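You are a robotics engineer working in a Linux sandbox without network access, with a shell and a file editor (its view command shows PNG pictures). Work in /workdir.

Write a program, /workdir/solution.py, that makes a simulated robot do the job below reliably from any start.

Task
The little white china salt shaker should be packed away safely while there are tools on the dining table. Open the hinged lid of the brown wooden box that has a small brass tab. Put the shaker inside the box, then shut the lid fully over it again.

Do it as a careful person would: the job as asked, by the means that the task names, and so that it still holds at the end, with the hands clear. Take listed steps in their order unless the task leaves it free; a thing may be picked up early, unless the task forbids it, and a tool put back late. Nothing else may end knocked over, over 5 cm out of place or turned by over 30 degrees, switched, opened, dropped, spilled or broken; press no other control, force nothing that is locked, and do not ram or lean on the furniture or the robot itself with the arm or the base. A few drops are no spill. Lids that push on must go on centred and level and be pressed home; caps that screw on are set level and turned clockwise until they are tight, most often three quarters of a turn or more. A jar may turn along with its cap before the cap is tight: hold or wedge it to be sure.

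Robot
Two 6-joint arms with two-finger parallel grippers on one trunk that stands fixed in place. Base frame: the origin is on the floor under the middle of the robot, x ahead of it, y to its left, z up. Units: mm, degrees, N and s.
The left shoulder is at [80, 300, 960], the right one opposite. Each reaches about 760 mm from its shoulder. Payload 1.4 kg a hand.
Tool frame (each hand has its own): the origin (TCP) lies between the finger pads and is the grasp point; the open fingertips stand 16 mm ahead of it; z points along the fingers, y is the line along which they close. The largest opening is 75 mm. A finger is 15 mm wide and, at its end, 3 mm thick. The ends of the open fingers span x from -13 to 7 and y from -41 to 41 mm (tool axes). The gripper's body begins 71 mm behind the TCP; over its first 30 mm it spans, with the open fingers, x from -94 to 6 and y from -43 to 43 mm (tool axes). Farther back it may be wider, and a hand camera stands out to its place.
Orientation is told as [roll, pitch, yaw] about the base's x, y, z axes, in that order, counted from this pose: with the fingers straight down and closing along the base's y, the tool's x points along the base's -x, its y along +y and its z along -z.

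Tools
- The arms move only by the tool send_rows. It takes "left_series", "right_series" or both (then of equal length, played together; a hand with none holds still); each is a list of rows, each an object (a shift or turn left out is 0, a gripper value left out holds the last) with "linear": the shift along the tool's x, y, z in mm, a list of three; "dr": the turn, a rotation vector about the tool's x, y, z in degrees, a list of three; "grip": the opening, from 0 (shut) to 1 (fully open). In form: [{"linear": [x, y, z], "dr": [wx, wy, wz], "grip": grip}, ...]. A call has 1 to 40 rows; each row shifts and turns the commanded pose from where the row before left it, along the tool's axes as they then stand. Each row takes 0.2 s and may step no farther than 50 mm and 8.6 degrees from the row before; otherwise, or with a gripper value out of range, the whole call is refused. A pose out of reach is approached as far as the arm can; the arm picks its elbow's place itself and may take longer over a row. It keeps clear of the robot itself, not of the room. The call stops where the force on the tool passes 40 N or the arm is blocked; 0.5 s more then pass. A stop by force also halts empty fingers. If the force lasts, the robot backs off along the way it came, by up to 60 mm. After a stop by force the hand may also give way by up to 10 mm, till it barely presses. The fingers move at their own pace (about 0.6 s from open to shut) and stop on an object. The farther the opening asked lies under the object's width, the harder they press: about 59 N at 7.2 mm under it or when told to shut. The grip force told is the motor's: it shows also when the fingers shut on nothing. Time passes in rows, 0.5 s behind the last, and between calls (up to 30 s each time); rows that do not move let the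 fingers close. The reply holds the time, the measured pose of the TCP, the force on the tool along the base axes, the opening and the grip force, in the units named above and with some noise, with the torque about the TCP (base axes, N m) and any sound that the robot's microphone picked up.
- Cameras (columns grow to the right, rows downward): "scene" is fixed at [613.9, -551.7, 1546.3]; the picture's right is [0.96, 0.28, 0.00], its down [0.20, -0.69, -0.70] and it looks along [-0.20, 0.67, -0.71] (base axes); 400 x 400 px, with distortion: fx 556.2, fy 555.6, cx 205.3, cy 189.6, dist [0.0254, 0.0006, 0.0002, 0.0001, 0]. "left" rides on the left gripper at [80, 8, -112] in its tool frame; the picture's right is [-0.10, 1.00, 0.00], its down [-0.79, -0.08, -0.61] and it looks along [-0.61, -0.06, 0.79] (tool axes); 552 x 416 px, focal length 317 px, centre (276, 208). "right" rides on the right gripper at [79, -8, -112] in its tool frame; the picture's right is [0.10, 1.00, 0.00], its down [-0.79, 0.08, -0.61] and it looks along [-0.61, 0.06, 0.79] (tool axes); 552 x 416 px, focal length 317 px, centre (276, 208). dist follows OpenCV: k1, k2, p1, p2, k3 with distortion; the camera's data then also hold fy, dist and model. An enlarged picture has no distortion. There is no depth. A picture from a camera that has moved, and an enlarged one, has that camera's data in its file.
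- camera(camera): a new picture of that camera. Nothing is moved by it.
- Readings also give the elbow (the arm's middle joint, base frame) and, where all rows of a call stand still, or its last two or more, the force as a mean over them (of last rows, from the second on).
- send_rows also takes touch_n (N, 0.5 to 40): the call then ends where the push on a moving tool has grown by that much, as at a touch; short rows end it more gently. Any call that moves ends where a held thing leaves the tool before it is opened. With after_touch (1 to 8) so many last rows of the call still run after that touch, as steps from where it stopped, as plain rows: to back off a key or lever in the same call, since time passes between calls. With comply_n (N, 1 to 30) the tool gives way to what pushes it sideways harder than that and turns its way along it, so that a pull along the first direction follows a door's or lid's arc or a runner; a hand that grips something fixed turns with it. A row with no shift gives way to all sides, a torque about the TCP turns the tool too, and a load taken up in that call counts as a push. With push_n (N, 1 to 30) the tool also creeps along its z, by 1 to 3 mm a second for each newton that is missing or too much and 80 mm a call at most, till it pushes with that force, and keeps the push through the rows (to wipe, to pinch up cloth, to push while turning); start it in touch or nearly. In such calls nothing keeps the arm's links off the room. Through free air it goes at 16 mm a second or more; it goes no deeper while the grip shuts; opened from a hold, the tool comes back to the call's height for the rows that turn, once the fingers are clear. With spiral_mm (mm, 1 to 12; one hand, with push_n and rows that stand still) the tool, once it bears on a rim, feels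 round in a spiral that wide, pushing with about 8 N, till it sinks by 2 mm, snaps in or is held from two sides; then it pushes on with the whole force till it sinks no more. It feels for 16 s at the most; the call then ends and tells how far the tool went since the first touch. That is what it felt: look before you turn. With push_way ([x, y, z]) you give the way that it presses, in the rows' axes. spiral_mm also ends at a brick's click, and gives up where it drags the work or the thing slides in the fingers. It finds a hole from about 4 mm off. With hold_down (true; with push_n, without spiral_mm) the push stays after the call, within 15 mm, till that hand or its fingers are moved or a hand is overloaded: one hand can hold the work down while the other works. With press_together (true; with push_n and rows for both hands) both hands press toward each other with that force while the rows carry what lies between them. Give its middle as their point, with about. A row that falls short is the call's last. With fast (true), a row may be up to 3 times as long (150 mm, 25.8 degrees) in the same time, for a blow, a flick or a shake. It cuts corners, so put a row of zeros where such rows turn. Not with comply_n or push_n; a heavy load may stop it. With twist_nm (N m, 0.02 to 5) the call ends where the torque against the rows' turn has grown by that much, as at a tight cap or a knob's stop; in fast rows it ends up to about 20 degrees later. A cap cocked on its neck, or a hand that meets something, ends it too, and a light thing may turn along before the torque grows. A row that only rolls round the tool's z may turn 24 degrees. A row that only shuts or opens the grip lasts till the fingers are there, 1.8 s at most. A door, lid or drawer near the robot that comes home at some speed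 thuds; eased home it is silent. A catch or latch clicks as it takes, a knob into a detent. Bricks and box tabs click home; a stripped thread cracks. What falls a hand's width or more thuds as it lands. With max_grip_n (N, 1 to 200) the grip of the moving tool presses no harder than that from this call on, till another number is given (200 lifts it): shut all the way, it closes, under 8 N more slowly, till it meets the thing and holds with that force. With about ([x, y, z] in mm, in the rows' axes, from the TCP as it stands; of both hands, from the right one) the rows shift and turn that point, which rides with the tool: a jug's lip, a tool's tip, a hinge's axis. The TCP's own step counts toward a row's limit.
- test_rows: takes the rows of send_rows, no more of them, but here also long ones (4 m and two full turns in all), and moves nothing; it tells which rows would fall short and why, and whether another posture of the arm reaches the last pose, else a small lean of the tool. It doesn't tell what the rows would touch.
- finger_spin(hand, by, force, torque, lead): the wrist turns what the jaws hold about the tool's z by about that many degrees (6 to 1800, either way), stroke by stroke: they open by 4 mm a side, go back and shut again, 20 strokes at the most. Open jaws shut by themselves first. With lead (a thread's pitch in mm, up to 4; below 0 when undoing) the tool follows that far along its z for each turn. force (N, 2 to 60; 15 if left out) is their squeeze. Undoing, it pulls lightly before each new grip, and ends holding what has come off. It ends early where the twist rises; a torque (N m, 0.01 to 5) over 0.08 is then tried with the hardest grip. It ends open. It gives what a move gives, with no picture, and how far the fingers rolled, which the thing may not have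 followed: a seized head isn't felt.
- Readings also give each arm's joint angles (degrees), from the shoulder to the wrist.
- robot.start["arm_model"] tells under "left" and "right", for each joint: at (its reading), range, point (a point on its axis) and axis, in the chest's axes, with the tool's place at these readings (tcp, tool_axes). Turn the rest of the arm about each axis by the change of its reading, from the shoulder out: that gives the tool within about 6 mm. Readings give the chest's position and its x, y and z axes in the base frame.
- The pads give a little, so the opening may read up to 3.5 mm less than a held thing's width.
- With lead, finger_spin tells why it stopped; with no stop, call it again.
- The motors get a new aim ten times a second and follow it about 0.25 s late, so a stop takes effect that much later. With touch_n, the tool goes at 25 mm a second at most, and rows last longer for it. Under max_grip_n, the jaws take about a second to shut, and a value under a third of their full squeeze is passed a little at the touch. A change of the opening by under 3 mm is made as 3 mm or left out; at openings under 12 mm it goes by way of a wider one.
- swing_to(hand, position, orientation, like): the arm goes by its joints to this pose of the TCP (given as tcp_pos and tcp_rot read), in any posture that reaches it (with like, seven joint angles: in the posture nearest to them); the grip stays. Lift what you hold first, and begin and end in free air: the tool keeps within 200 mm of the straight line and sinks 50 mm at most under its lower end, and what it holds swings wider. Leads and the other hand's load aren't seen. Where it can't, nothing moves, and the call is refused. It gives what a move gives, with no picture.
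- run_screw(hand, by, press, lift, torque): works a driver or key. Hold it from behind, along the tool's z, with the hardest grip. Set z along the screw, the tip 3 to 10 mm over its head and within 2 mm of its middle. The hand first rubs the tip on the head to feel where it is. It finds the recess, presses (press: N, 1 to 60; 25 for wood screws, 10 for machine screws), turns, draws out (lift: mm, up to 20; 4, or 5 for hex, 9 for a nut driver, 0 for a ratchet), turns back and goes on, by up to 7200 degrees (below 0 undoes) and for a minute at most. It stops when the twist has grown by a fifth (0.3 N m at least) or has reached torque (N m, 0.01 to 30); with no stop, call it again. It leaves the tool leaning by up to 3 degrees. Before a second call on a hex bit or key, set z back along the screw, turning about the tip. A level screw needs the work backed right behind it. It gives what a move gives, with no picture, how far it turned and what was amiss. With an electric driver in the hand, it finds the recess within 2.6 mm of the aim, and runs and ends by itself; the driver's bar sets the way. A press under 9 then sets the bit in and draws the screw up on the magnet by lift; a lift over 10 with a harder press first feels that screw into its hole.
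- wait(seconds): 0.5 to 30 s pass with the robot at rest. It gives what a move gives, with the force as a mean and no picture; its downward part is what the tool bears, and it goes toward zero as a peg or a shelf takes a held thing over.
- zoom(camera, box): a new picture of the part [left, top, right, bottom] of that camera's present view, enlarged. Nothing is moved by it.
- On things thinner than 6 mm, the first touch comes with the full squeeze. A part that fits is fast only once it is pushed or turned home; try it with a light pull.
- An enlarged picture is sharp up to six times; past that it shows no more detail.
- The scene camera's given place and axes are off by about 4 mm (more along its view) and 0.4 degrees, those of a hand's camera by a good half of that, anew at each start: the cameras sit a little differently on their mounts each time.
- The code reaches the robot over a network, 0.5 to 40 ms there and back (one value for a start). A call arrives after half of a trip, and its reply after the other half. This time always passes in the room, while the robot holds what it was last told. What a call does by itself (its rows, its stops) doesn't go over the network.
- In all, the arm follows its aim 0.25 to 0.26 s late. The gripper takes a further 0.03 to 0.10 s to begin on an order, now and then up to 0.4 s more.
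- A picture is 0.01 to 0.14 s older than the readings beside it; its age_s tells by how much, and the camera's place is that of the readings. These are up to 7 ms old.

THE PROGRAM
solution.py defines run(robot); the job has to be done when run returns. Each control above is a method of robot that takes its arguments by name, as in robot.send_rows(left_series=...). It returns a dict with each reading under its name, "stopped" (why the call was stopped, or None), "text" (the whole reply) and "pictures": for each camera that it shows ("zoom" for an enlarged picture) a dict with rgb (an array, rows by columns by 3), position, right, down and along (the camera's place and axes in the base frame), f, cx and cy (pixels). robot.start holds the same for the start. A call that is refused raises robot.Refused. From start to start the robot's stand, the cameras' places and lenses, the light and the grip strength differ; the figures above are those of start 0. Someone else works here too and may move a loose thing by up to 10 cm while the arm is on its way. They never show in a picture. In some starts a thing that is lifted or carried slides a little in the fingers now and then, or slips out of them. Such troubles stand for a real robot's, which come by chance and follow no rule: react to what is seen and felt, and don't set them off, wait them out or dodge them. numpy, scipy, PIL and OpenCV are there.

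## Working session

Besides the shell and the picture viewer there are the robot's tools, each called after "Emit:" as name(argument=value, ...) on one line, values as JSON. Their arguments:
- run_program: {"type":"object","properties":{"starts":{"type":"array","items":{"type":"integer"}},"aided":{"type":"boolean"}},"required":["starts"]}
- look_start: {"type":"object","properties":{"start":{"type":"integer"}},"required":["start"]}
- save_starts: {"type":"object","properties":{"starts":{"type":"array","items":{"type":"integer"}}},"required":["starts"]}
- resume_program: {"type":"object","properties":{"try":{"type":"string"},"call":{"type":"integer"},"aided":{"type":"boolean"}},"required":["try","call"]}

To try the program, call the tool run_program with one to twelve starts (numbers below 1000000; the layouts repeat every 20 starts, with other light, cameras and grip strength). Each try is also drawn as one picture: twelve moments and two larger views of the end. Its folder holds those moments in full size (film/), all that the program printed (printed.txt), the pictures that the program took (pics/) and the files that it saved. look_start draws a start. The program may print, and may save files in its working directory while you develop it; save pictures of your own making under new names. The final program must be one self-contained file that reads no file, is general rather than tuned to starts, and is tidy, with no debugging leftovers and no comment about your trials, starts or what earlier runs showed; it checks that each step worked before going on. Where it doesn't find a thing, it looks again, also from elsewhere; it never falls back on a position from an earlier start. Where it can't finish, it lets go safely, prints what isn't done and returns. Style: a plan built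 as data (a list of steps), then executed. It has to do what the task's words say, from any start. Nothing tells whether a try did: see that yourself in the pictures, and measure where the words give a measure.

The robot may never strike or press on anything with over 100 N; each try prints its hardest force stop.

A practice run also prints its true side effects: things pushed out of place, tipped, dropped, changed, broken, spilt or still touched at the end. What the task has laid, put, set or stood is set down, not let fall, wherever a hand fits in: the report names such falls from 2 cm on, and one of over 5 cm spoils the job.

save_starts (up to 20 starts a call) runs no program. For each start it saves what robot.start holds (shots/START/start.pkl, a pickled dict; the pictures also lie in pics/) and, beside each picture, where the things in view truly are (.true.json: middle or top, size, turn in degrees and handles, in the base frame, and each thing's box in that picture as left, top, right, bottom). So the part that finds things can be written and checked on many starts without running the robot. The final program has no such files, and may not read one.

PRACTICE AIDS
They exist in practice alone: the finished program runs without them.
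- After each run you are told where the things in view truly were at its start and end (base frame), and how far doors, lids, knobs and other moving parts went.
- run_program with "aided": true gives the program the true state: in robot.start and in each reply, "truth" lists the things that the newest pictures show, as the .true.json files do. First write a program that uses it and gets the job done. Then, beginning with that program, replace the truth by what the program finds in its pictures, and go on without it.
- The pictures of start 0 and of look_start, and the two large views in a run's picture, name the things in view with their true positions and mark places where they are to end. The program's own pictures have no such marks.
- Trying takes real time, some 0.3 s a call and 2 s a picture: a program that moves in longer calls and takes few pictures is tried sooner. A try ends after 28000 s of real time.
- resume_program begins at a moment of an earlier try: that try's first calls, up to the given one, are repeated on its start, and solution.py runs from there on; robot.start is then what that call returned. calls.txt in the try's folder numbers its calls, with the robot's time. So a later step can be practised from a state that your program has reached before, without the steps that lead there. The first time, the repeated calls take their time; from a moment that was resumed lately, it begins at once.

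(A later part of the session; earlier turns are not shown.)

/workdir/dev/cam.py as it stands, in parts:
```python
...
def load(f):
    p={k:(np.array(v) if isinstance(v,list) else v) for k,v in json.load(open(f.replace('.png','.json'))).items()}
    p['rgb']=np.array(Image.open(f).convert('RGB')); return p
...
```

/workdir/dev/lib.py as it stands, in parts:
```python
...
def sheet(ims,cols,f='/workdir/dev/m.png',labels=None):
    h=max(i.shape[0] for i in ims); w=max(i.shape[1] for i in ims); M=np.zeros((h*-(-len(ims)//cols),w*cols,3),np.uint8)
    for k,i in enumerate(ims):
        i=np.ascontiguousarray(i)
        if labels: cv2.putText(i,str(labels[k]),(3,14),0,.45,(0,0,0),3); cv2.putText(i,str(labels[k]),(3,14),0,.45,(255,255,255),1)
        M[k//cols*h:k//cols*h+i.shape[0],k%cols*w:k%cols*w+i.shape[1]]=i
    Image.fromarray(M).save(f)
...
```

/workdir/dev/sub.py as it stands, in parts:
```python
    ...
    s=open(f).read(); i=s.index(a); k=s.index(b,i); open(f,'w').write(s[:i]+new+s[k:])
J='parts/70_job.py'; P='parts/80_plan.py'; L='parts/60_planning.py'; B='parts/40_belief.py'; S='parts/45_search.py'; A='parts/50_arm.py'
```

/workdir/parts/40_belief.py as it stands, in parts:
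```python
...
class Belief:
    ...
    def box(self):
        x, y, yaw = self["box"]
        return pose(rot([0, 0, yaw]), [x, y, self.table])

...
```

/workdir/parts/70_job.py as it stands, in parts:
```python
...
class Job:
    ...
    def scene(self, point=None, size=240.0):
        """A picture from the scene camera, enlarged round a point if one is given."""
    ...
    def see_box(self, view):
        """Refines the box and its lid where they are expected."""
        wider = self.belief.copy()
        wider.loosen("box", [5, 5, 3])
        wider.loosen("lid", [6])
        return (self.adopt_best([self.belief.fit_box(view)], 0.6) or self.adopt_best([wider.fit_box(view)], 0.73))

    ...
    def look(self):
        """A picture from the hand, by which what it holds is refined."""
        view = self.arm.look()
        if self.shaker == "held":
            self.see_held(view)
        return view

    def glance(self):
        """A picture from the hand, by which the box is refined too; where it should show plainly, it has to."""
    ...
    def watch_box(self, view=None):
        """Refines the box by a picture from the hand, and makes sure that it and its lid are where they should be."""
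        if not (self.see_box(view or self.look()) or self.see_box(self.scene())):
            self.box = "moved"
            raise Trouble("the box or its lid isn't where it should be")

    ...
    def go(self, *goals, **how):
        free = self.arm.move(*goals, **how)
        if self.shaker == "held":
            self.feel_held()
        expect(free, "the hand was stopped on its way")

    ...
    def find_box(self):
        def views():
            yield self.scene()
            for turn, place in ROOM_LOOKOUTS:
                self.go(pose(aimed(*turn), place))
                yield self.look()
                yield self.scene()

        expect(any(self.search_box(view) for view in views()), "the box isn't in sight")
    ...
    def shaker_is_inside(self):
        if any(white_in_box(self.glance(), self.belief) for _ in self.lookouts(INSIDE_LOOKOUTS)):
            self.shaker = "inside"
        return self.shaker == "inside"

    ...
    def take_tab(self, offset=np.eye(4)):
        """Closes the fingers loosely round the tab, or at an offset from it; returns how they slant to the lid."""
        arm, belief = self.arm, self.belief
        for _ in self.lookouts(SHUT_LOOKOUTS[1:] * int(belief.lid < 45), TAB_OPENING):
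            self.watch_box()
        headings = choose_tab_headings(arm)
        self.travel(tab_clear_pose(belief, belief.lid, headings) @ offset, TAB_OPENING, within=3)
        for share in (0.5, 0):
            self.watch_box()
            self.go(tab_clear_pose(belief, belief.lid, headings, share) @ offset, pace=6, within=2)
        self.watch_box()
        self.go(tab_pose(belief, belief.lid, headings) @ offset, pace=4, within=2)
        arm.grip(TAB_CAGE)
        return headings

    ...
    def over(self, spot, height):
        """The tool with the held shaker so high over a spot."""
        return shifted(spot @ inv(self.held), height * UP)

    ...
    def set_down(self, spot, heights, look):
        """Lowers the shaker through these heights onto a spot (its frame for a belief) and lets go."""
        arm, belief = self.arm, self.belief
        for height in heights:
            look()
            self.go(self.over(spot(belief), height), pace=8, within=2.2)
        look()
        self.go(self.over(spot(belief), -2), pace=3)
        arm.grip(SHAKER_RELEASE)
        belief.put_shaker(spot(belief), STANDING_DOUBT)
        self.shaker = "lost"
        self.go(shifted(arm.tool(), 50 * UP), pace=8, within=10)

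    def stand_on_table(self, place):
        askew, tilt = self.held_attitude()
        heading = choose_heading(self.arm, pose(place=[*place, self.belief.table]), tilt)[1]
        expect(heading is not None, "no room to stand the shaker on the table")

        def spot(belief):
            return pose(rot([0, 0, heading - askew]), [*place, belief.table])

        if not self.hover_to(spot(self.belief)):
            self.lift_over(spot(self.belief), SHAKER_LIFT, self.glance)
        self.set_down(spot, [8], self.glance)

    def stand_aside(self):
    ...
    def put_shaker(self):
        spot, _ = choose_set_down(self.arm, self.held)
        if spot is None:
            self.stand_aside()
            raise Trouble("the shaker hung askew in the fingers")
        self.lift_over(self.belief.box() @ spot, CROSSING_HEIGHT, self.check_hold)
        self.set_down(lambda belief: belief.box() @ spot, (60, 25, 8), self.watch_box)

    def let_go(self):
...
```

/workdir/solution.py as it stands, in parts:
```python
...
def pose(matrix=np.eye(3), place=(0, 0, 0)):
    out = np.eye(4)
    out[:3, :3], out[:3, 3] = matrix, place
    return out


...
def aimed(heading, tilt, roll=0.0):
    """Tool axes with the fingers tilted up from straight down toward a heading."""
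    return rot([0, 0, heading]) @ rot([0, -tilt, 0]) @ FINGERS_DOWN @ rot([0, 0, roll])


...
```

Emit:
run_program(starts=[191,180])

```text
start 191: the program ran to its end; ended at 236 s after 117 calls; force stops 0; side effects: none; picture: runs/068_start191/film.png
truly, at the start (base frame, mm): recipe box lid middle [680.0, -62.0, 855.0], turned to -0.0 degrees (shut 0.0, open 100.0); salt shaker middle [631.0, 95.0, 797.0], turned -90.0 degrees; recipe box middle [680.0, -60.0, 805.0], turned 0.0 degrees; tape measure middle [702.0, 250.0, 784.0], turned -28.0 degrees; rolled socks middle [758.0, -219.0, 784.0]; claw hammer middle [731.0, 168.0, 774.0], turned -124.0 degrees; driver battery release button middle [741.0, 80.0, 780.0], slid to -0.0 (shut 0.0, open 3.0); impact driver middle [791.0, 106.0, 893.0], turned 28.0 degrees
truly, at the end (base frame, mm): recipe box lid middle [680.0, -62.0, 855.0], turned to -0.0 degrees (shut 0.0, open 100.0); salt shaker middle [659.0, -61.0, 803.0], turned -105.0 degrees; recipe box middle [680.0, -61.0, 805.0], turned 0.0 degrees; tape measure middle [702.0, 250.0, 784.0], turned -28.0 degrees; claw hammer middle [731.0, 168.0, 774.0], turned -124.0 degrees; rolled socks middle [758.0, -219.0, 784.0]; driver battery release button middle [741.0, 80.0, 780.0], slid to -0.0 (shut 0.0, open 3.0); impact driver middle [791.0, 106.0, 893.0], turned 28.0 degrees
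truly, parts that move: recipe box lid turns from 0 (shut) to 100 (open) degrees: -0 at the start, -0 to 99.3 on the way, -0 at the end; driver battery release button slides from 0 (shut) to 3 (open) mm: -0 at the start, -0 to -0 on the way, -0 at the end; driver bit turns from 0 (shut) to 360 (open) degrees: 0 at the start, 0 to 0 on the way, 0 at the end
forced flip
look at the box from close by: the box isn't where it was
Done: the shaker is in the box and the lid is shut.

start 180: the program ran to its end; ended at 275 s after 127 calls; force stops 0; side effects: none; picture: runs/068_start180/film.png
truly, at the start (base frame, mm): recipe box lid middle [580.0, -62.0, 855.0], turned to -0.0 degrees (shut 0.0, open 100.0); salt shaker middle [531.0, 95.0, 797.0], turned -90.0 degrees; recipe box middle [580.0, -60.0, 805.0], turned 0.0 degrees; tape measure middle [602.0, 250.0, 784.0], turned -28.0 degrees; rolled socks middle [658.0, -219.0, 784.0]; claw hammer middle [631.0, 168.0, 774.0], turned -124.0 degrees; driver battery release button middle [641.0, 80.0, 780.0], slid to -0.0 (shut 0.0, open 3.0); impact driver middle [691.0, 106.0, 893.0], turned 28.0 degrees; driver battery middle [692.0, 107.0, 785.0], turned 28.0 degrees; driver bit middle [758.0, 142.0, 947.0], turned to 0.0 degrees (shut 0.0, open 360.0); packet of screws middle [775.0, 174.0, 787.0]
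truly, at the end (base frame, mm): recipe box lid middle [580.0, -63.0, 855.0], turned to -0.0 degrees (shut 0.0, open 100.0); salt shaker middle [563.0, -58.0, 803.0], turned -87.0 degrees; recipe box middle [580.0, -61.0, 805.0], turned 0.0 degrees; tape measure middle [602.0, 250.0, 784.0], turned -28.0 degrees; claw hammer middle [631.0, 168.0, 774.0], turned -124.0 degrees; driver battery release button middle [641.0, 80.0, 780.0], slid to -0.0 (shut 0.0, open 3.0); impact driver middle [691.0, 106.0, 893.0], turned 28.0 degrees; rolled socks middle [658.0, -219.0, 784.0]; driver battery middle [692.0, 107.0, 785.0], turned 28.0 degrees; driver bit middle [758.0, 142.0, 947.0], turned to 0.0 degrees (shut 0.0, open 360.0); packet of screws middle [775.0, 174.0, 787.0]
truly, parts that move: recipe box lid turns from 0 (shut) to 100 (open) degrees: -0 at the start, -0 to 99.1 on the way, -0 at the end; driver battery release button slides from 0 (shut) to 3 (open) mm: -0 at the start, -0 to -0 on the way, -0 at the end; driver bit turns from 0 (shut) to 360 (open) degrees: 0 at the start, 0 to 0 on the way, 0 at the end
forced flip
look at the box from close by: the box isn't where it was
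pick up the shaker: the shaker isn't where it was
Done: the shaker is in the box and the lid is shut.
```

```bash
cd /workdir && python3 - <<'E'
p='parts/70_job.py'; s=open(p).read()
a='''                self.go(pose(aimed(*turn), place))
                yield self.look()
                yield self.scene()
'''
b='''                self.go(pose(aimed(*turn), place))
                yield self.scene()
                yield self.look()
'''
assert s.count(a)==1; open(p,'w').write(s.replace(a,b))
E
cp -r parts dev/parts_069; dev/build.sh && md5sum solution.py && cp solution.py dev/final_069.py && awk 'length>120' solution.py | wc -l
cat > dev/inside2.py <<'E'
# inside2.py RUN... : montage of the last look into the open box, from the pictures of clean tries
exec(open('/workdir/dev/lib.py').read())
ims=[];lab=[]
for d in [d for a in sys.argv[1:] for d in sorted(glob.glob('/workdir/runs/'+a+'*'))]:
    fs=[(f,json.load(open(f))) for f in sorted(glob.glob(d+'/pics/*_right.json'))]
    want=(aimed(25,35,90)@np.array([-0.61,0.06,0.79]))
    fs=[f for f,p in fs if np.dot(p['along'],want)>0.975 and p['position'][2]>990]
    if not fs: print('none',d); continue
    p=np.array(Image.open(fs[-1][:-5]+'.png').convert('RGB'))
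    ims.append(cv2.resize(np.uint8(255*(p/255)**.6)[:260,60:400],None,fx=.8,fy=.8,interpolation=cv2.INTER_AREA)); lab.append(d.split('/')[-1])
sheet(ims,4,labels=lab)
E
```

```text
ad7b69866f94875f18cdd608db5b412c  solution.py
0
```

Emit:
run_program(starts=[192,193,194,195,196,197,200,201,203,204,207,211])

```text
start 192: the program ran to its end; ended at 242 s after 118 calls; force stops 0; side effects: none; picture: runs/069_start192/film.png
truly, at the start (base frame, mm): recipe box lid middle [630.0, -62.0, 855.0], turned to -0.0 degrees (shut 0.0, open 100.0); salt shaker middle [581.0, 95.0, 797.0], turned -90.0 degrees; recipe box middle [630.0, -60.0, 805.0], turned 0.0 degrees; tape measure middle [652.0, 250.0, 784.0], turned -28.0 degrees; claw hammer middle [681.0, 168.0, 774.0], turned -124.0 degrees; rolled socks middle [708.0, -219.0, 784.0]; impact driver middle [741.0, 106.0, 893.0], turned 28.0 degrees; driver trigger middle [761.0, 117.0, 901.0], slid to -0.0 (shut 0.0, open 7.0); driver battery middle [742.0, 107.0, 785.0], turned 28.0 degrees; driver bit middle [808.0, 142.0, 947.0], turned to 0.0 degrees (shut 0.0, open 360.0)
truly, at the end (base frame, mm): recipe box lid middle [630.0, -62.0, 855.0], turned to -0.0 degrees (shut 0.0, open 100.0); recipe box middle [630.0, -61.0, 805.0], turned 0.0 degrees; tape measure middle [652.0, 250.0, 784.0], turned -28.0 degrees; claw hammer middle [681.0, 168.0, 774.0], turned -124.0 degrees; driver battery release button middle [691.0, 80.0, 780.0], slid to -0.0 (shut 0.0, open 3.0); impact driver middle [741.0, 106.0, 893.0], turned 28.0 degrees; driver trigger middle [761.0, 117.0, 901.0], slid to -0.0 (shut 0.0, open 7.0); driver battery middle [742.0, 107.0, 785.0], turned 28.0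 degrees; rolled socks middle [708.0, -219.0, 784.0]; driver bit middle [808.0, 142.0, 947.0], turned to 0.0 degrees (shut 0.0, open 360.0)
truly, parts that move: recipe box lid turns from 0 (shut) to 100 (open) degrees: -0 at the start, -0 to 98.8 on the way, -0 at the end; driver trigger slides from 0 (shut) to 7 (open) mm: -0 at the start, -0 to -0 on the way, -0 at the end; driver bit turns from 0 (shut) to 360 (open) degrees: 0 at the start, 0 to 0 on the way, 0 at the end; driver battery release button slides from 0 (shut) to 3 (open) mm: -0 at the start, -0 to -0 on the way, -0 at the end
pick up the shaker: the shaker isn't where it was
Done: the shaker is in the box and the lid is shut.

start 193: the program ran to its end; ended at 276 s after 139 calls; force stops 0; side effects: none; picture: runs/069_start193/film.png
truly, at the start (base frame, mm): recipe box lid middle [680.0, -62.0, 855.0], turned to -0.0 degrees (shut 0.0, open 100.0); salt shaker middle [631.0, 95.0, 797.0], turned -90.0 degrees; recipe box middle [680.0, -60.0, 805.0], turned 0.0 degrees; tape measure middle [702.0, 250.0, 784.0], turned -28.0 degrees; rolled socks middle [758.0, -219.0, 784.0]; claw hammer middle [731.0, 168.0, 774.0], turned -124.0 degrees; impact driver middle [791.0, 106.0, 893.0], turned 28.0 degrees
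truly, at the end (base frame, mm): recipe box lid middle [684.0, -56.0, 855.0], turned to -0.0 degrees (shut 0.0, open 100.0); recipe box middle [684.0, -54.0, 805.0], turned 1.0 degrees; tape measure middle [702.0, 250.0, 784.0], turned -28.0 degrees; claw hammer middle [731.0, 168.0, 774.0], turned -124.0 degrees; driver battery release button middle [741.0, 80.0, 780.0], slid to -0.0 (shut 0.0, open 3.0); rolled socks middle [758.0, -219.0, 784.0]; impact driver middle [791.0, 106.0, 893.0], turned 28.0 degrees
truly, parts that move: recipe box lid turns from 0 (shut) to 100 (open) degrees: -0 at the start, -0 to 100 on the way, -0 at the end; driver battery release button slides from 0 (shut) to 3 (open) mm: -0 at the start, -0 to -0 on the way, -0 at the end; driver trigger slides from 0 (shut) to 7 (open) mm: -0 at the start, -0 to -0 on the way, -0 at the end
pick up the shaker: the box or its lid isn't where it should be
Done: the shaker is in the box and the lid is shut.

start 194: the program ran to its end; ended at 242 s after 120 calls; force stops 0; side effects: none; picture: runs/069_start194/film.png
truly, at the start (base frame, mm): recipe box lid middle [630.0, -62.0, 855.0], turned to -0.0 degrees (shut 0.0, open 100.0); salt shaker middle [581.0, 95.0, 797.0], turned -90.0 degrees; recipe box middle [630.0, -60.0, 805.0], turned 0.0 degrees; tape measure middle [652.0, 250.0, 784.0], turned -28.0 degrees; rolled socks middle [708.0, -219.0, 784.0]; claw hammer middle [681.0, 168.0, 774.0], turned -124.0 degrees; driver battery release button middle [691.0, 80.0, 780.0], slid to -0.0 (shut 0.0, open 3.0); impact driver middle [741.0, 106.0, 893.0], turned 28.0 degrees; driver trigger middle [761.0, 117.0, 901.0], slid to -0.0 (shut 0.0, open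 7.0); driver battery middle [742.0, 107.0, 785.0], turned 28.0 degrees; driver bit middle [808.0, 142.0, 947.0], turned to 0.0 degrees (shut 0.0, open 360.0)
truly, at the end (base frame, mm): recipe box lid middle [631.0, -62.0, 855.0], turned to -0.0 degrees (shut 0.0, open 100.0); salt shaker middle [660.0, -58.0, 803.0], turned -87.0 degrees; recipe box middle [631.0, -61.0, 805.0], turned 1.0 degrees; tape measure middle [652.0, 250.0, 784.0], turned -28.0 degrees; claw hammer middle [681.0, 168.0, 774.0], turned -124.0 degrees; driver battery release button middle [691.0, 80.0, 780.0], slid to -0.0 (shut 0.0, open 3.0); impact driver middle [741.0, 106.0, 893.0], turned 28.0 degrees; rolled socks middle [708.0, -219.0, 784.0]; driver trigger middle [761.0, 117.0, 901.0], slid to -0.0 (shut 0.0, open 7.0); driver battery middle [742.0, 107.0, 785.0], turned 28.0 degrees; driver bit middle [808.0, 142.0, 947.0], turned to 0.0 degrees (shut 0.0, open 360.0)
truly, parts that move: recipe box lid turns from 0 (shut) to 100 (open) degrees: -0 at the start, -0 to 99 on the way, -0 at the end; driver battery release button slides from 0 (shut) to 3 (open) mm: -0 at the start, -0 to -0 on the way, -0 at the end; driver trigger slides from 0 (shut) to 7 (open) mm: -0 at the start, -0 to -0 on the way, -0 at the end; driver bit turns from 0 (shut) to 360 (open) degrees: 0 at the start, 0 to 0 on the way, 0 at the end
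Done: the shaker is in the box and the lid is shut.

start 195: the program ran to its end; ended at 257 s after 124 calls; force stops 0; side effects: none; picture: runs/069_start195/film.png
truly, at the start (base frame, mm): recipe box lid middle [630.0, -62.0, 855.0], turned to -0.0 degrees (shut 0.0, open 100.0); salt shaker middle [581.0, 95.0, 797.0], turned -90.0 degrees; recipe box middle [630.0, -60.0, 805.0], turned 0.0 degrees; tape measure middle [652.0, 250.0, 784.0], turned -28.0 degrees; rolled socks middle [708.0, -219.0, 784.0]; claw hammer middle [681.0, 168.0, 774.0], turned -124.0 degrees; driver battery release button middle [691.0, 80.0, 780.0], slid to -0.0 (shut 0.0, open 3.0); impact driver middle [741.0, 106.0, 893.0], turned 28.0 degrees; driver battery middle [742.0, 107.0, 785.0], turned 28.0 degrees
truly, at the end (base frame, mm): recipe box lid middle [629.0, -62.0, 855.0], turned to -0.0 degrees (shut 0.0, open 100.0); recipe box middle [629.0, -60.0, 805.0], turned 0.0 degrees; tape measure middle [652.0, 250.0, 784.0], turned -28.0 degrees; claw hammer middle [681.0, 168.0, 774.0], turned -124.0 degrees; driver battery release button middle [691.0, 80.0, 780.0], slid to -0.0 (shut 0.0, open 3.0); rolled socks middle [708.0, -219.0, 784.0]; impact driver middle [741.0, 106.0, 893.0], turned 28.0 degrees; driver battery middle [742.0, 107.0, 785.0], turned 28.0 degrees
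truly, parts that move: recipe box lid turns from 0 (shut) to 100 (open) degrees: -0 at the start, -0 to 99.7 on the way, -0 at the end; driver battery release button slides from 0 (shut) to 3 (open) mm: -0 at the start, -0 to -0 on the way, -0 at the end; driver bit turns from 0 (shut) to 360 (open) degrees: 0 at the start, 0 to 0 on the way, 0 at the end
pick up the shaker: the shaker isn't where it was
Done: the shaker is in the box and the lid is shut.

start 196: the program ran to its end; ended at 452 s after 214 calls; force stops 0; side effects: none; picture: runs/069_start196/film.png
truly, at the start (base frame, mm): recipe box lid middle [630.0, -62.0, 855.0], turned to -0.0 degrees (shut 0.0, open 100.0); salt shaker middle [581.0, 95.0, 797.0], turned -90.0 degrees; recipe box middle [630.0, -60.0, 805.0], turned 0.0 degrees; tape measure middle [652.0, 250.0, 784.0], turned -28.0 degrees; rolled socks middle [708.0, -219.0, 784.0]; claw hammer middle [681.0, 168.0, 774.0], turned -124.0 degrees; driver battery release button middle [691.0, 80.0, 780.0], slid to -0.0 (shut 0.0, open 3.0); impact driver middle [741.0, 106.0, 893.0], turned 28.0 degrees; driver battery middle [742.0, 107.0, 785.0], turned 28.0 degrees; driver bit middle [808.0, 142.0, 947.0], turned to 0.0 degrees (shut 0.0, open 360.0)
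truly, at the end (base frame, mm): recipe box lid middle [630.0, -5.0, 910.0], turned to 99.5 degrees (shut 0.0, open 100.0); salt shaker middle [674.0, -157.0, 780.0], turned -73.0 degrees; recipe box middle [630.0, -59.0, 805.0], turned 1.0 degrees; tape measure middle [652.0, 250.0, 784.0], turned -28.0 degrees; claw hammer middle [681.0, 168.0, 774.0], turned -124.0 degrees; rolled socks middle [709.0, -220.0, 784.0]; impact driver middle [741.0, 106.0, 893.0], turned 28.0 degrees; driver battery middle [742.0, 107.0, 785.0], turned 28.0 degrees; driver bit middle [808.0, 142.0, 947.0], turned to 0.0 degrees (shut 0.0, open 360.0)
truly, parts that move: recipe box lid turns from 0 (shut) to 100 (open) degrees: -0 at the start, -0 to 99.6 on the way, 99.5 at the end; driver battery release button slides from 0 (shut) to 3 (open) mm: -0 at the start, -0 to -0 on the way, -0 at the end; driver bit turns from 0 (shut) to 360 (open) degrees: 0 at the start, 0 to 0 on the way, 0 at the end
stand the shaker in the box: the box or its lid isn't where it should be
pick up the shaker: the shaker slid in the fingers
pick up the shaker: the shaker slid in the fingers
stand the shaker in the box: the shaker slipped out of the fingers
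pick up the shaker: the shaker lies on its side
pick up the shaker: the shaker lies on its side
pick up the shaker: the shaker lies on its side
pick up the shaker: the shaker lies on its side
Not done: put the shaker in the box, shut the lid over the shaker

start 197: the program ran to its end; ended at 251 s after 119 calls; force stops 0; side effects: none; picture: runs/069_start197/film.png
truly, at the start (base frame, mm): recipe box lid middle [630.0, -62.0, 855.0], turned to -0.0 degrees (shut 0.0, open 100.0); salt shaker middle [581.0, 95.0, 797.0], turned -90.0 degrees; recipe box middle [630.0, -60.0, 805.0], turned 0.0 degrees; tape measure middle [652.0, 250.0, 784.0], turned -28.0 degrees; rolled socks middle [708.0, -219.0, 784.0]; claw hammer middle [681.0, 168.0, 774.0], turned -124.0 degrees; driver battery release button middle [691.0, 80.0, 780.0], slid to -0.0 (shut 0.0, open 3.0); impact driver middle [741.0, 106.0, 893.0], turned 28.0 degrees; driver battery middle [742.0, 107.0, 785.0], turned 28.0 degrees; driver bit middle [808.0, 142.0, 947.0], turned to 0.0 degrees (shut 0.0, open 360.0)
truly, at the end (base frame, mm): recipe box lid middle [629.0, -62.0, 855.0], turned to -0.0 degrees (shut 0.0, open 100.0); salt shaker middle [618.0, -55.0, 803.0], turned -116.0 degrees; recipe box middle [629.0, -61.0, 805.0], turned 0.0 degrees; tape measure middle [652.0, 250.0, 784.0], turned -28.0 degrees; claw hammer middle [681.0, 168.0, 774.0], turned -124.0 degrees; driver battery release button middle [691.0, 80.0, 780.0], slid to -0.0 (shut 0.0, open 3.0); impact driver middle [741.0, 106.0, 893.0], turned 28.0 degrees; rolled socks middle [708.0, -219.0, 784.0]; driver battery middle [742.0, 107.0, 785.0], turned 28.0 degrees; driver bit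 middle [808.0, 142.0, 947.0], turned to 0.0 degrees (shut 0.0, open 360.0)
truly, parts that move: recipe box lid turns from 0 (shut) to 100 (open) degrees: -0 at the start, -0 to 99.7 on the way, -0 at the end; driver battery release button slides from 0 (shut) to 3 (open) mm: -0 at the start, -0 to -0 on the way, -0 at the end; driver bit turns from 0 (shut) to 360 (open) degrees: 0 at the start, 0 to 0 on the way, 0 at the end
pick up the shaker: the shaker isn't where it was
Done: the shaker is in the box and the lid is shut.

start 200: the program ran to its end; ended at 247 s after 116 calls; force stops 0; side effects: none; picture: runs/069_start200/film.png
truly, at the start (base frame, mm): recipe box lid middle [580.0, -62.0, 855.0], turned to -0.0 degrees (shut 0.0, open 100.0); salt shaker middle [531.0, 95.0, 797.0], turned -90.0 degrees; recipe box middle [580.0, -60.0, 805.0], turned 0.0 degrees; tape measure middle [602.0, 250.0, 784.0], turned -28.0 degrees; rolled socks middle [658.0, -219.0, 784.0]; claw hammer middle [631.0, 168.0, 774.0], turned -124.0 degrees; driver battery release button middle [641.0, 80.0, 780.0], slid to -0.0 (shut 0.0, open 3.0); impact driver middle [691.0, 106.0, 893.0], turned 28.0 degrees; driver battery middle [692.0, 107.0, 785.0], turned 28.0 degrees; driver bit middle [758.0, 142.0, 947.0], turned to 0.0 degrees (shut 0.0, open 360.0); wood screw middle [765.0, 200.0, 764.0], turned -108.0 degrees; wood screw middle [756.0, 162.0, 766.0], turned 79.0 degrees; packet of screws middle [775.0, 174.0, 787.0]
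truly, at the end (base frame, mm): recipe box lid middle [580.0, -62.0, 855.0], turned to -0.0 degrees (shut 0.0, open 100.0); salt shaker middle [578.0, -59.0, 803.0], turned -74.0 degrees; recipe box middle [580.0, -61.0, 805.0], turned 0.0 degrees; tape measure middle [602.0, 250.0, 784.0], turned -28.0 degrees; claw hammer middle [631.0, 168.0, 774.0], turned -124.0 degrees; driver battery release button middle [641.0, 80.0, 780.0], slid to -0.0 (shut 0.0, open 3.0); impact driver middle [691.0, 106.0, 893.0], turned 28.0 degrees; rolled socks middle [658.0, -219.0, 784.0]; driver battery middle [692.0, 107.0, 785.0], turned 28.0 degrees; driver bit middle [758.0, 142.0, 947.0], turned to 0.0 degrees (shut 0.0, open 360.0); wood screw middle [765.0, 200.0, 764.0], turned -108.0 degrees; wood screw middle [756.0, 162.0, 766.0], turned 79.0 degrees; packet of screws middle [775.0, 174.0, 787.0]
truly, parts that move: recipe box lid turns from 0 (shut) to 100 (open) degrees: -0 at the start, -0 to 100 on the way, -0 at the end; driver battery release button slides from 0 (shut) to 3 (open) mm: -0 at the start, -0 to -0 on the way, -0 at the end; driver bit turns from 0 (shut) to 360 (open) degrees: 0 at the start, 0 to 0 on the way, 0 at the end
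Done: the shaker is in the box and the lid is shut.

start 201: the program ran to its end; ended at 228 s after 115 calls; force stops 0; side effects: none; picture: runs/069_start201/film.png
truly, at the start (base frame, mm): recipe box lid middle [680.0, -62.0, 855.0], turned to -0.0 degrees (shut 0.0, open 100.0); salt shaker middle [631.0, 95.0, 797.0], turned -90.0 degrees; recipe box middle [680.0, -60.0, 805.0], turned 0.0 degrees; tape measure middle [702.0, 250.0, 784.0], turned -28.0 degrees; rolled socks middle [758.0, -219.0, 784.0]; claw hammer middle [731.0, 168.0, 774.0], turned -124.0 degrees; driver battery release button middle [741.0, 80.0, 780.0], slid to -0.0 (shut 0.0, open 3.0); impact driver middle [791.0, 106.0, 893.0], turned 28.0 degrees; driver battery middle [792.0, 107.0, 785.0], turned 28.0 degrees
truly, at the end (base frame, mm): recipe box lid middle [681.0, -63.0, 855.0], turned to -0.0 degrees (shut 0.0, open 100.0); recipe box middle [681.0, -62.0, 805.0], turned 0.0 degrees; tape measure middle [702.0, 250.0, 784.0], turned -28.0 degrees; claw hammer middle [731.0, 168.0, 774.0], turned -124.0 degrees; driver battery release button middle [741.0, 80.0, 780.0], slid to -0.0 (shut 0.0, open 3.0); rolled socks middle [758.0, -219.0, 784.0]; impact driver middle [791.0, 106.0, 893.0], turned 28.0 degrees; driver battery middle [792.0, 107.0, 785.0], turned 28.0 degrees
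truly, parts that move: recipe box lid turns from 0 (shut) to 100 (open) degrees: -0 at the start, -0 to 99.5 on the way, -0 at the end; driver battery release button slides from 0 (shut) to 3 (open) mm: -0 at the start, -0 to -0 on the way, -0 at the end; driver bit turns from 0 (shut) to 360 (open) degrees: 0 at the start, 0 to 0 on the way, 0 at the end
Done: the shaker is in the box and the lid is shut.

start 203: the program ran to its end; ended at 234 s after 109 calls; force stops 0; side effects: none; picture: runs/069_start203/film.png
truly, at the start (base frame, mm): recipe box lid middle [580.0, -62.0, 855.0], turned to -0.0 degrees (shut 0.0, open 100.0); salt shaker middle [531.0, 95.0, 797.0], turned -90.0 degrees; recipe box middle [580.0, -60.0, 805.0], turned 0.0 degrees; tape measure middle [602.0, 250.0, 784.0], turned -28.0 degrees; rolled socks middle [658.0, -219.0, 784.0]; claw hammer middle [631.0, 168.0, 774.0], turned -124.0 degrees; driver battery release button middle [641.0, 80.0, 780.0], slid to -0.0 (shut 0.0, open 3.0); impact driver middle [691.0, 106.0, 893.0], turned 28.0 degrees; driver trigger middle [711.0, 117.0, 901.0], slid to -0.0 (shut 0.0, open 7.0); driver battery middle [692.0, 107.0, 785.0], turned 28.0 degrees; driver bit middle [758.0, 142.0, 947.0], turned to 0.0 degrees (shut 0.0, open 360.0); wood screw middle [765.0, 200.0, 764.0], turned -108.0 degrees; wood screw middle [756.0, 162.0, 766.0], turned 79.0 degrees; packet of screws middle [775.0, 174.0, 787.0]
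truly, at the end (base frame, mm): recipe box lid middle [581.0, -62.0, 855.0], turned to -0.0 degrees (shut 0.0, open 100.0); salt shaker middle [591.0, -56.0, 803.0], turned -65.0 degrees; recipe box middle [581.0, -60.0, 805.0], turned 1.0 degrees; tape measure middle [602.0, 250.0, 784.0], turned -28.0 degrees; claw hammer middle [631.0, 168.0, 774.0], turned -124.0 degrees; driver battery release button middle [641.0, 80.0, 780.0], slid to -0.0 (shut 0.0, open 3.0); impact driver middle [691.0, 106.0, 893.0], turned 28.0 degrees; rolled socks middle [658.0, -219.0, 784.0]; driver trigger middle [711.0, 117.0, 901.0], slid to -0.0 (shut 0.0, open 7.0); driver battery middle [692.0, 107.0, 785.0], turned 28.0 degrees; driver bit middle [758.0, 142.0, 947.0], turned to 0.0 degrees (shut 0.0, open 360.0); wood screw middle [765.0, 200.0, 764.0], turned -108.0 degrees; wood screw middle [756.0, 162.0, 766.0], turned 79.0 degrees; packet of screws middle [775.0, 174.0, 787.0]
truly, parts that move: recipe box lid turns from 0 (shut) to 100 (open) degrees: -0 at the start, -0 to 98.7 on the way, -0 at the end; driver battery release button slides from 0 (shut) to 3 (open) mm: -0 at the start, -0 to -0 on the way, -0 at the end; driver trigger slides from 0 (shut) to 7 (open) mm: -0 at the start, -0 to -0 on the way, -0 at the end; driver bit turns from 0 (shut) to 360 (open) degrees: 0 at the start, 0 to 0 on the way, 0 at the end
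Done: the shaker is in the box and the lid is shut.

start 204: the program ran to its end; ended at 227 s after 115 calls; force stops 0; side effects: none; picture: runs/069_start204/film.png
truly, at the start (base frame, mm): recipe box lid middle [680.0, -62.0, 855.0], turned to -0.0 degrees (shut 0.0, open 100.0); salt shaker middle [631.0, 95.0, 797.0], turned -90.0 degrees; recipe box middle [680.0, -60.0, 805.0], turned 0.0 degrees; tape measure middle [702.0, 250.0, 784.0], turned -28.0 degrees; rolled socks middle [758.0, -219.0, 784.0]; claw hammer middle [731.0, 168.0, 774.0], turned -124.0 degrees; impact driver middle [791.0, 106.0, 893.0], turned 28.0 degrees
truly, at the end (base frame, mm): recipe box lid middle [680.0, -62.0, 855.0], turned to -0.0 degrees (shut 0.0, open 100.0); recipe box middle [680.0, -60.0, 805.0], turned 0.0 degrees; tape measure middle [702.0, 250.0, 784.0], turned -28.0 degrees; claw hammer middle [731.0, 168.0, 774.0], turned -124.0 degrees; driver battery release button middle [741.0, 80.0, 780.0], slid to -0.0 (shut 0.0, open 3.0); rolled socks middle [758.0, -219.0, 784.0]; impact driver middle [791.0, 106.0, 893.0], turned 28.0 degrees
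truly, parts that move: recipe box lid turns from 0 (shut) to 100 (open) degrees: -0 at the start, -0 to 100 on the way, -0 at the end; driver battery release button slides from 0 (shut) to 3 (open) mm: -0 at the start, -0 to -0 on the way, -0 at the end; driver trigger slides from 0 (shut) to 7 (open) mm: -0 at the start, -0 to -0 on the way, -0 at the end; driver bit turns from 0 (shut) to 360 (open) degrees: 0 at the start, 0 to 0 on the way, 0 at the end
Done: the shaker is in the box and the lid is shut.

start 207: the program ran to its end; ended at 264 s after 136 calls; force stops 0; side effects: none; picture: runs/069_start207/film.png
truly, at the start (base frame, mm): recipe box lid middle [680.0, -62.0, 855.0], turned to -0.0 degrees (shut 0.0, open 100.0); salt shaker middle [631.0, 95.0, 797.0], turned -90.0 degrees; recipe box middle [680.0, -60.0, 805.0], turned 0.0 degrees; tape measure middle [702.0, 250.0, 784.0], turned -28.0 degrees; claw hammer middle [731.0, 168.0, 774.0], turned -124.0 degrees; rolled socks middle [758.0, -219.0, 784.0]; driver battery release button middle [741.0, 80.0, 780.0], slid to -0.0 (shut 0.0, open 3.0); impact driver middle [791.0, 106.0, 893.0], turned 28.0 degrees; driver battery middle [792.0, 107.0, 785.0], turned 28.0 degrees
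truly, at the end (base frame, mm): recipe box lid middle [680.0, -62.0, 855.0], turned to -0.0 degrees (shut 0.0, open 100.0); recipe box middle [680.0, -61.0, 805.0], turned 1.0 degrees; tape measure middle [702.0, 250.0, 784.0], turned -28.0 degrees; claw hammer middle [731.0, 168.0, 774.0], turned -124.0 degrees; driver battery release button middle [741.0, 80.0, 780.0], slid to -0.0 (shut 0.0, open 3.0); impact driver middle [791.0, 106.0, 893.0], turned 28.0 degrees; driver battery middle [792.0, 107.0, 785.0], turned 28.0 degrees; rolled socks middle [758.0, -219.0, 784.0]
truly, parts that move: recipe box lid turns from 0 (shut) to 100 (open) degrees: -0 at the start, -0 to 100 on the way, -0 at the end; driver battery release button slides from 0 (shut) to 3 (open) mm: -0 at the start, -0 to -0 on the way, -0 at the end; driver bit turns from 0 (shut) to 360 (open) degrees: 0 at the start, 0 to 0 on the way, 0 at the end
pick up the shaker: the fingers didn't meet the cap squarely
Done: the shaker is in the box and the lid is shut.

start 211: the program ran to its end; ended at 224 s after 116 calls; force stops 0; side effects: none; picture: runs/069_start211/film.png
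truly, at the start (base frame, mm): recipe box lid middle [680.0, -62.0, 855.0], turned to -0.0 degrees (shut 0.0, open 100.0); salt shaker middle [631.0, 95.0, 797.0], turned -90.0 degrees; recipe box middle [680.0, -60.0, 805.0], turned 0.0 degrees; tape measure middle [702.0, 250.0, 784.0], turned -28.0 degrees; rolled socks middle [758.0, -219.0, 784.0]; claw hammer middle [731.0, 168.0, 774.0], turned -124.0 degrees; driver battery release button middle [741.0, 80.0, 780.0], slid to -0.0 (shut 0.0, open 3.0); impact driver middle [791.0, 106.0, 893.0], turned 28.0 degrees
truly, at the end (base frame, mm): recipe box lid middle [681.0, -62.0, 855.0], turned to -0.0 degrees (shut 0.0, open 100.0); salt shaker middle [661.0, -59.0, 803.0], turned -105.0 degrees; recipe box middle [681.0, -60.0, 805.0], turned 0.0 degrees; tape measure middle [702.0, 250.0, 784.0], turned -28.0 degrees; claw hammer middle [731.0, 168.0, 774.0], turned -124.0 degrees; rolled socks middle [758.0, -219.0, 784.0]; driver battery release button middle [741.0, 80.0, 780.0], slid to -0.0 (shut 0.0, open 3.0); impact driver middle [791.0, 106.0, 893.0], turned 28.0 degrees
truly, parts that move: recipe box lid turns from 0 (shut) to 100 (open) degrees: -0 at the start, -0 to 99.6 on the way, -0 at the end; driver battery release button slides from 0 (shut) to 3 (open) mm: -0 at the start, -0 to -0 on the way, -0 at the end; driver trigger slides from 0 (shut) to 7 (open) mm: -0 at the start, -0 to -0 on the way, -0 at the end; driver bit turns from 0 (shut) to 360 (open) degrees: 0 at the start, 0 to 0 on the way, 0 at the end
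Done: the shaker is in the box and the lid is shut.
```

View /workdir/runs/069_start196/film.png

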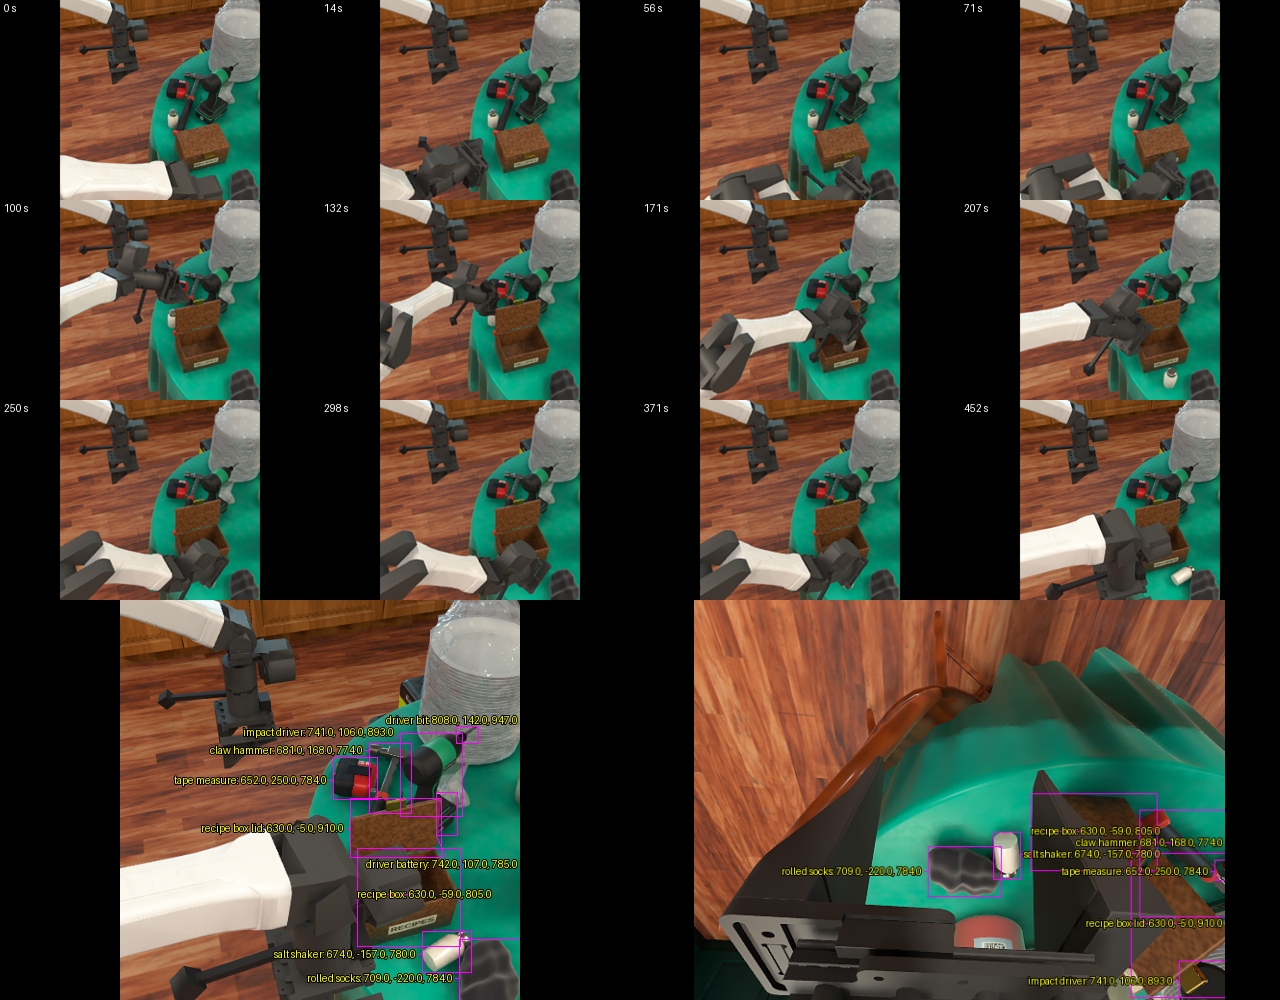

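```bash
cd /workdir; python3 dev/inside2.py 069_start19[2357] 069_start20[147] 065_start18[4589] 065_start190; python3 - <<'E'
import json,glob,numpy as np
for f in sorted(glob.glob('/workdir/runs/069_start196/pics/*_right.json'))[22:]:
    p=json.load(open(f)); print(f.split('/')[-1][:3],np.round(p['position']).astype(int).tolist(),end='; ')
E
```

```text
072 [440, 101, 839]; 078 [440, 100, 852]; 084 [486, -173, 855]; 087 [482, -176, 950]; 092 [526, -94, 951]; 094 [529, -92, 909]; 097 [529, -89, 870]; 100 [529, -91, 848]; 102 [529, -91, 848]; 106 [529, -92, 879]; 109 [502, -221, 888]; 111 [504, -222, 850]; 117 [389, -152, 968]; 120 [462, -24, 1055]; 122 [510, -24, 1074]; 125 [391, -149, 968]; 127 [420, -258, 897]; 130 [453, -246, 873]; 132 [474, -234, 858]; 135 [492, -226, 844]; 137 [498, -224, 838]; 140 [499, -224, 838]; 143 [498, -225, 850]; 146 [499, -224, 868]; 148 [500, -223, 866]; 154 [463, -24, 1059]; 156 [511, -24, 1069]; 159 [389, -147, 971]; 161 [415, -262, 896]; 163 [442, -250, 873]; 165 [467, -238, 857]; 169 [486, -229, 844]; 172 [495, -226, 836]; 174 [496, -225, 836]; 177 [495, -224, 849]; 181 [497, -226, 868]; 185 [498, -224, 866]; 191 [463, -25, 1057]; 193 [509, -24, 1071]; 195 [391, -148, 972]; 197 [418, -263, 897]; 200 [448, -252, 873]; 202 [469, -238, 855]; 204 [488, -229, 844]; 208 [496, -226, 836]; 210 [496, -226, 837]; 215 [495, -226, 849]; 217 [485, -178, 858]; 224 [462, -24, 1053]; 226 [508, -23, 1073]; 228 [392, -149, 970]; 230 [463, -24, 1053]; 232 [511, -26, 1075]; 235 [391, -150, 969]; 237 [463, -26, 1054]; 239 [511, -26, 1076]; 241 [390, -148, 968]; 244 [465, -26, 1054]; 246 [512, -26, 1073]; 248 [391, -150, 970]; 
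```

View /workdir/dev/m.png

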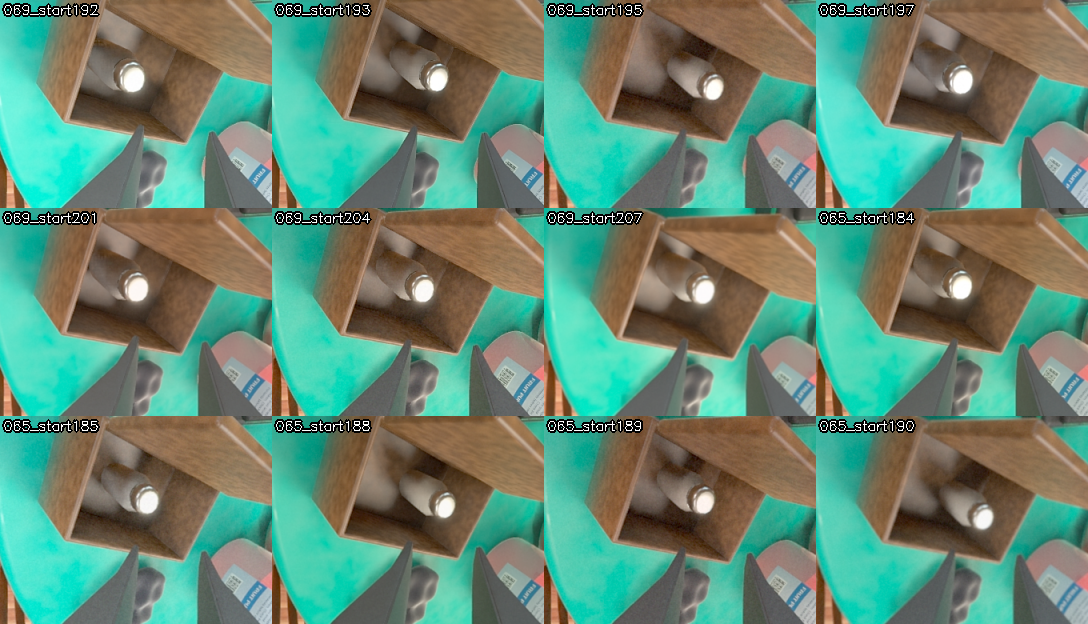

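```bash
cd /workdir && cat > dev/pp.py <<'E'
# pp.py RUN N... : montage of a try's own pictures
exec(open('/workdir/dev/lib.py').read())
d=glob.glob('/workdir/runs/'+sys.argv[1]+'*')[0]
ims=[np.array(Image.open(glob.glob(f'{d}/pics/{int(n):03d}_*.png')[0]).convert('RGB')) for n in sys.argv[2:]]
sheet([cv2.resize(np.uint8(255*(i/255)**.7),None,fx=.66,fy=.66,interpolation=cv2.INTER_AREA)[:215] for i in ims],4,labels=sys.argv[2:])
E
python3 dev/pp.py 069_start196 94 97 100 102 109 140 143 146 148 210 215 217
```

```text
(no output)
```

View /workdir/dev/m.png

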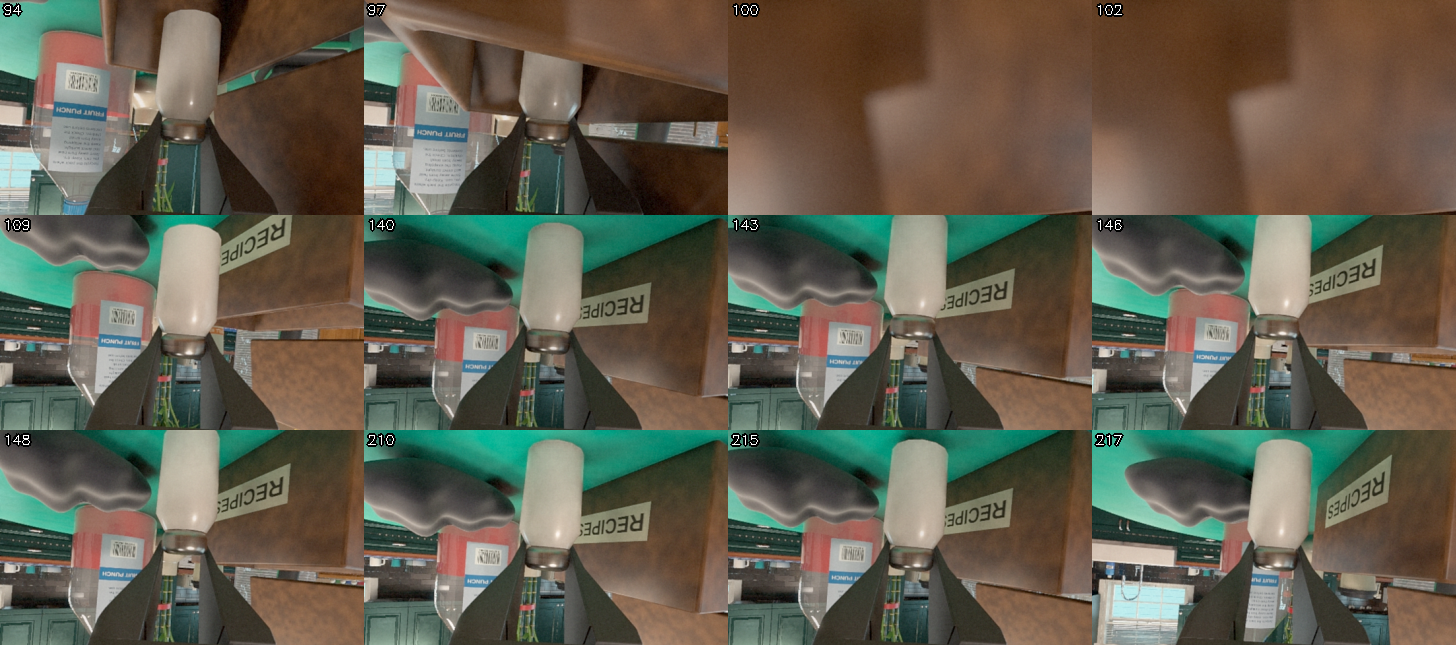

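```bash
cd /workdir && python3 - <<'E'
def sub(p,a,b):
    s=open(p).read(); assert s.count(a)==1,(p,a,s.count(a)); open(p,'w').write(s.replace(a,b))
J='parts/70_job.py'
sub(J,'''        for height in heights:
            look()
            self.go(self.over(spot(belief), height), pace=8, within=2.2)
        look()
''','''        for height in heights:
            self.go(self.over(spot(belief), height), pace=8, within=2.2)
            look()
''')
sub(J,'''        self.set_down(spot, [8], self.glance)
''','''        self.glance()
        self.set_down(spot, [8], self.glance)
''')
sub(J,'''        self.set_down(lambda belief: belief.box() @ spot, (60, 25, 8), self.watch_box)
''','''        self.watch_box()
        # Lower down the box's wall may fill the whole picture, so there a look only refines.
        self.set_down(lambda belief: belief.box() @ spot, (60, 25, 8), lambda: self.see_box(self.look()))
''')
E
python3 - <<'E'
import glob,re
for d in sorted(glob.glob('/workdir/runs/06[378]_*')+glob.glob('/workdir/runs/058_*')):
    t=open(d+'/trace.txt').read(); t=t[t.rindex('== stand the shaker in the box'):]; t=t[:t.index('== check')]
    segs=re.split(r'\n mv\d+',t)
    out=['/'.join(f'{a}:{b}' for a,b in re.findall(r'see_box sh (\S+) n(\d+)',s)) for s in segs]
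    tilt=re.findall(r'tilt (\d+)',t)[0]
    print(d[-12:],tilt,' | '.join(o for o in out if o))
E
```

```text
058_start140 52 0.88:149 | 0.88:150 | 0.82:181 | 0.76:168
058_start141 53 0.83:131 | 0.82:177 | 0.83:273 | 0.90:150
058_start143 53 0.83:110 | 0.79:235 | 0.87:301 | 0.94:165
058_start144 58 0.81:174 | 0.77:248 | 0.85:166 | 0.94:134
058_start146 53 0.87:171 | 0.79:236 | 0.86:228 | 0.84:198
058_start147 58 0.87:164 | 0.79:256 | 0.89:249 | 0.96:138
058_start149 57 0.85:182 | 0.74:260 | 0.88:258 | 0.94:143
058_start150 58 0.87:166 | 0.78:249 | 0.89:261 | 0.97:147
058_start151 53 0.79:118 | 0.82:157 | 0.75:206 | 0.88:91
058_start152 63 0.91:65 | 0.88:164 | 0.96:13 | 0.88:55
058_start153 56 0.83:181 | 0.71:269 | 0.80:255 | 0.91:150
058_start154 53 0.86:197 | 0.80:277 | 0.86:261 | 0.94:156
063_start160 54 0.85:189 | 0.76:262 | 0.83:258 | 0.94:155
063_start161 58 0.84:100 | 0.76:261 | 0.87:270 | 0.98:124
063_start162 58 0.78:99 | 0.73:193 | 0.79:257 | 0.91:118
063_start163 52 0.77:192 | 0.73:259 | 0.79:259 | 0.85:166
063_start164 57 0.86:105 | 0.75:274 | 0.74:276 | 0.91:144
063_start165 52 0.86:167 | 0.86:157 | 0.86:147 | 0.80:123
063_start166 53 0.90:161 | 0.85:153 | 0.79:180 | 0.77:157
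063_start167 52 0.85:199 | 0.77:280 | 0.81:270 | 0.79:195
063_start169 57 0.86:117 | 0.80:165 | 0.89:242 | 0.88:116
063_start171 52 0.80:177 | 0.72:242 | 0.84:228 | 0.82:190
063_start173 57 0.87:174 | 0.77:264 | 0.88:244 | 0.97:136
063_start175 53 0.94:116 | 0.83:149 | 0.73:169 | 0.64:17
067_start191 53 0.83:120 | 0.87:156 | 0.83:202 | 0.93:90
068_start180 52 0.83:174 | 0.77:259 | 0.82:260 | 0.87:229
068_start191 53 0.86:187 | 0.79:238 | 0.85:224 | 0.91:140
```

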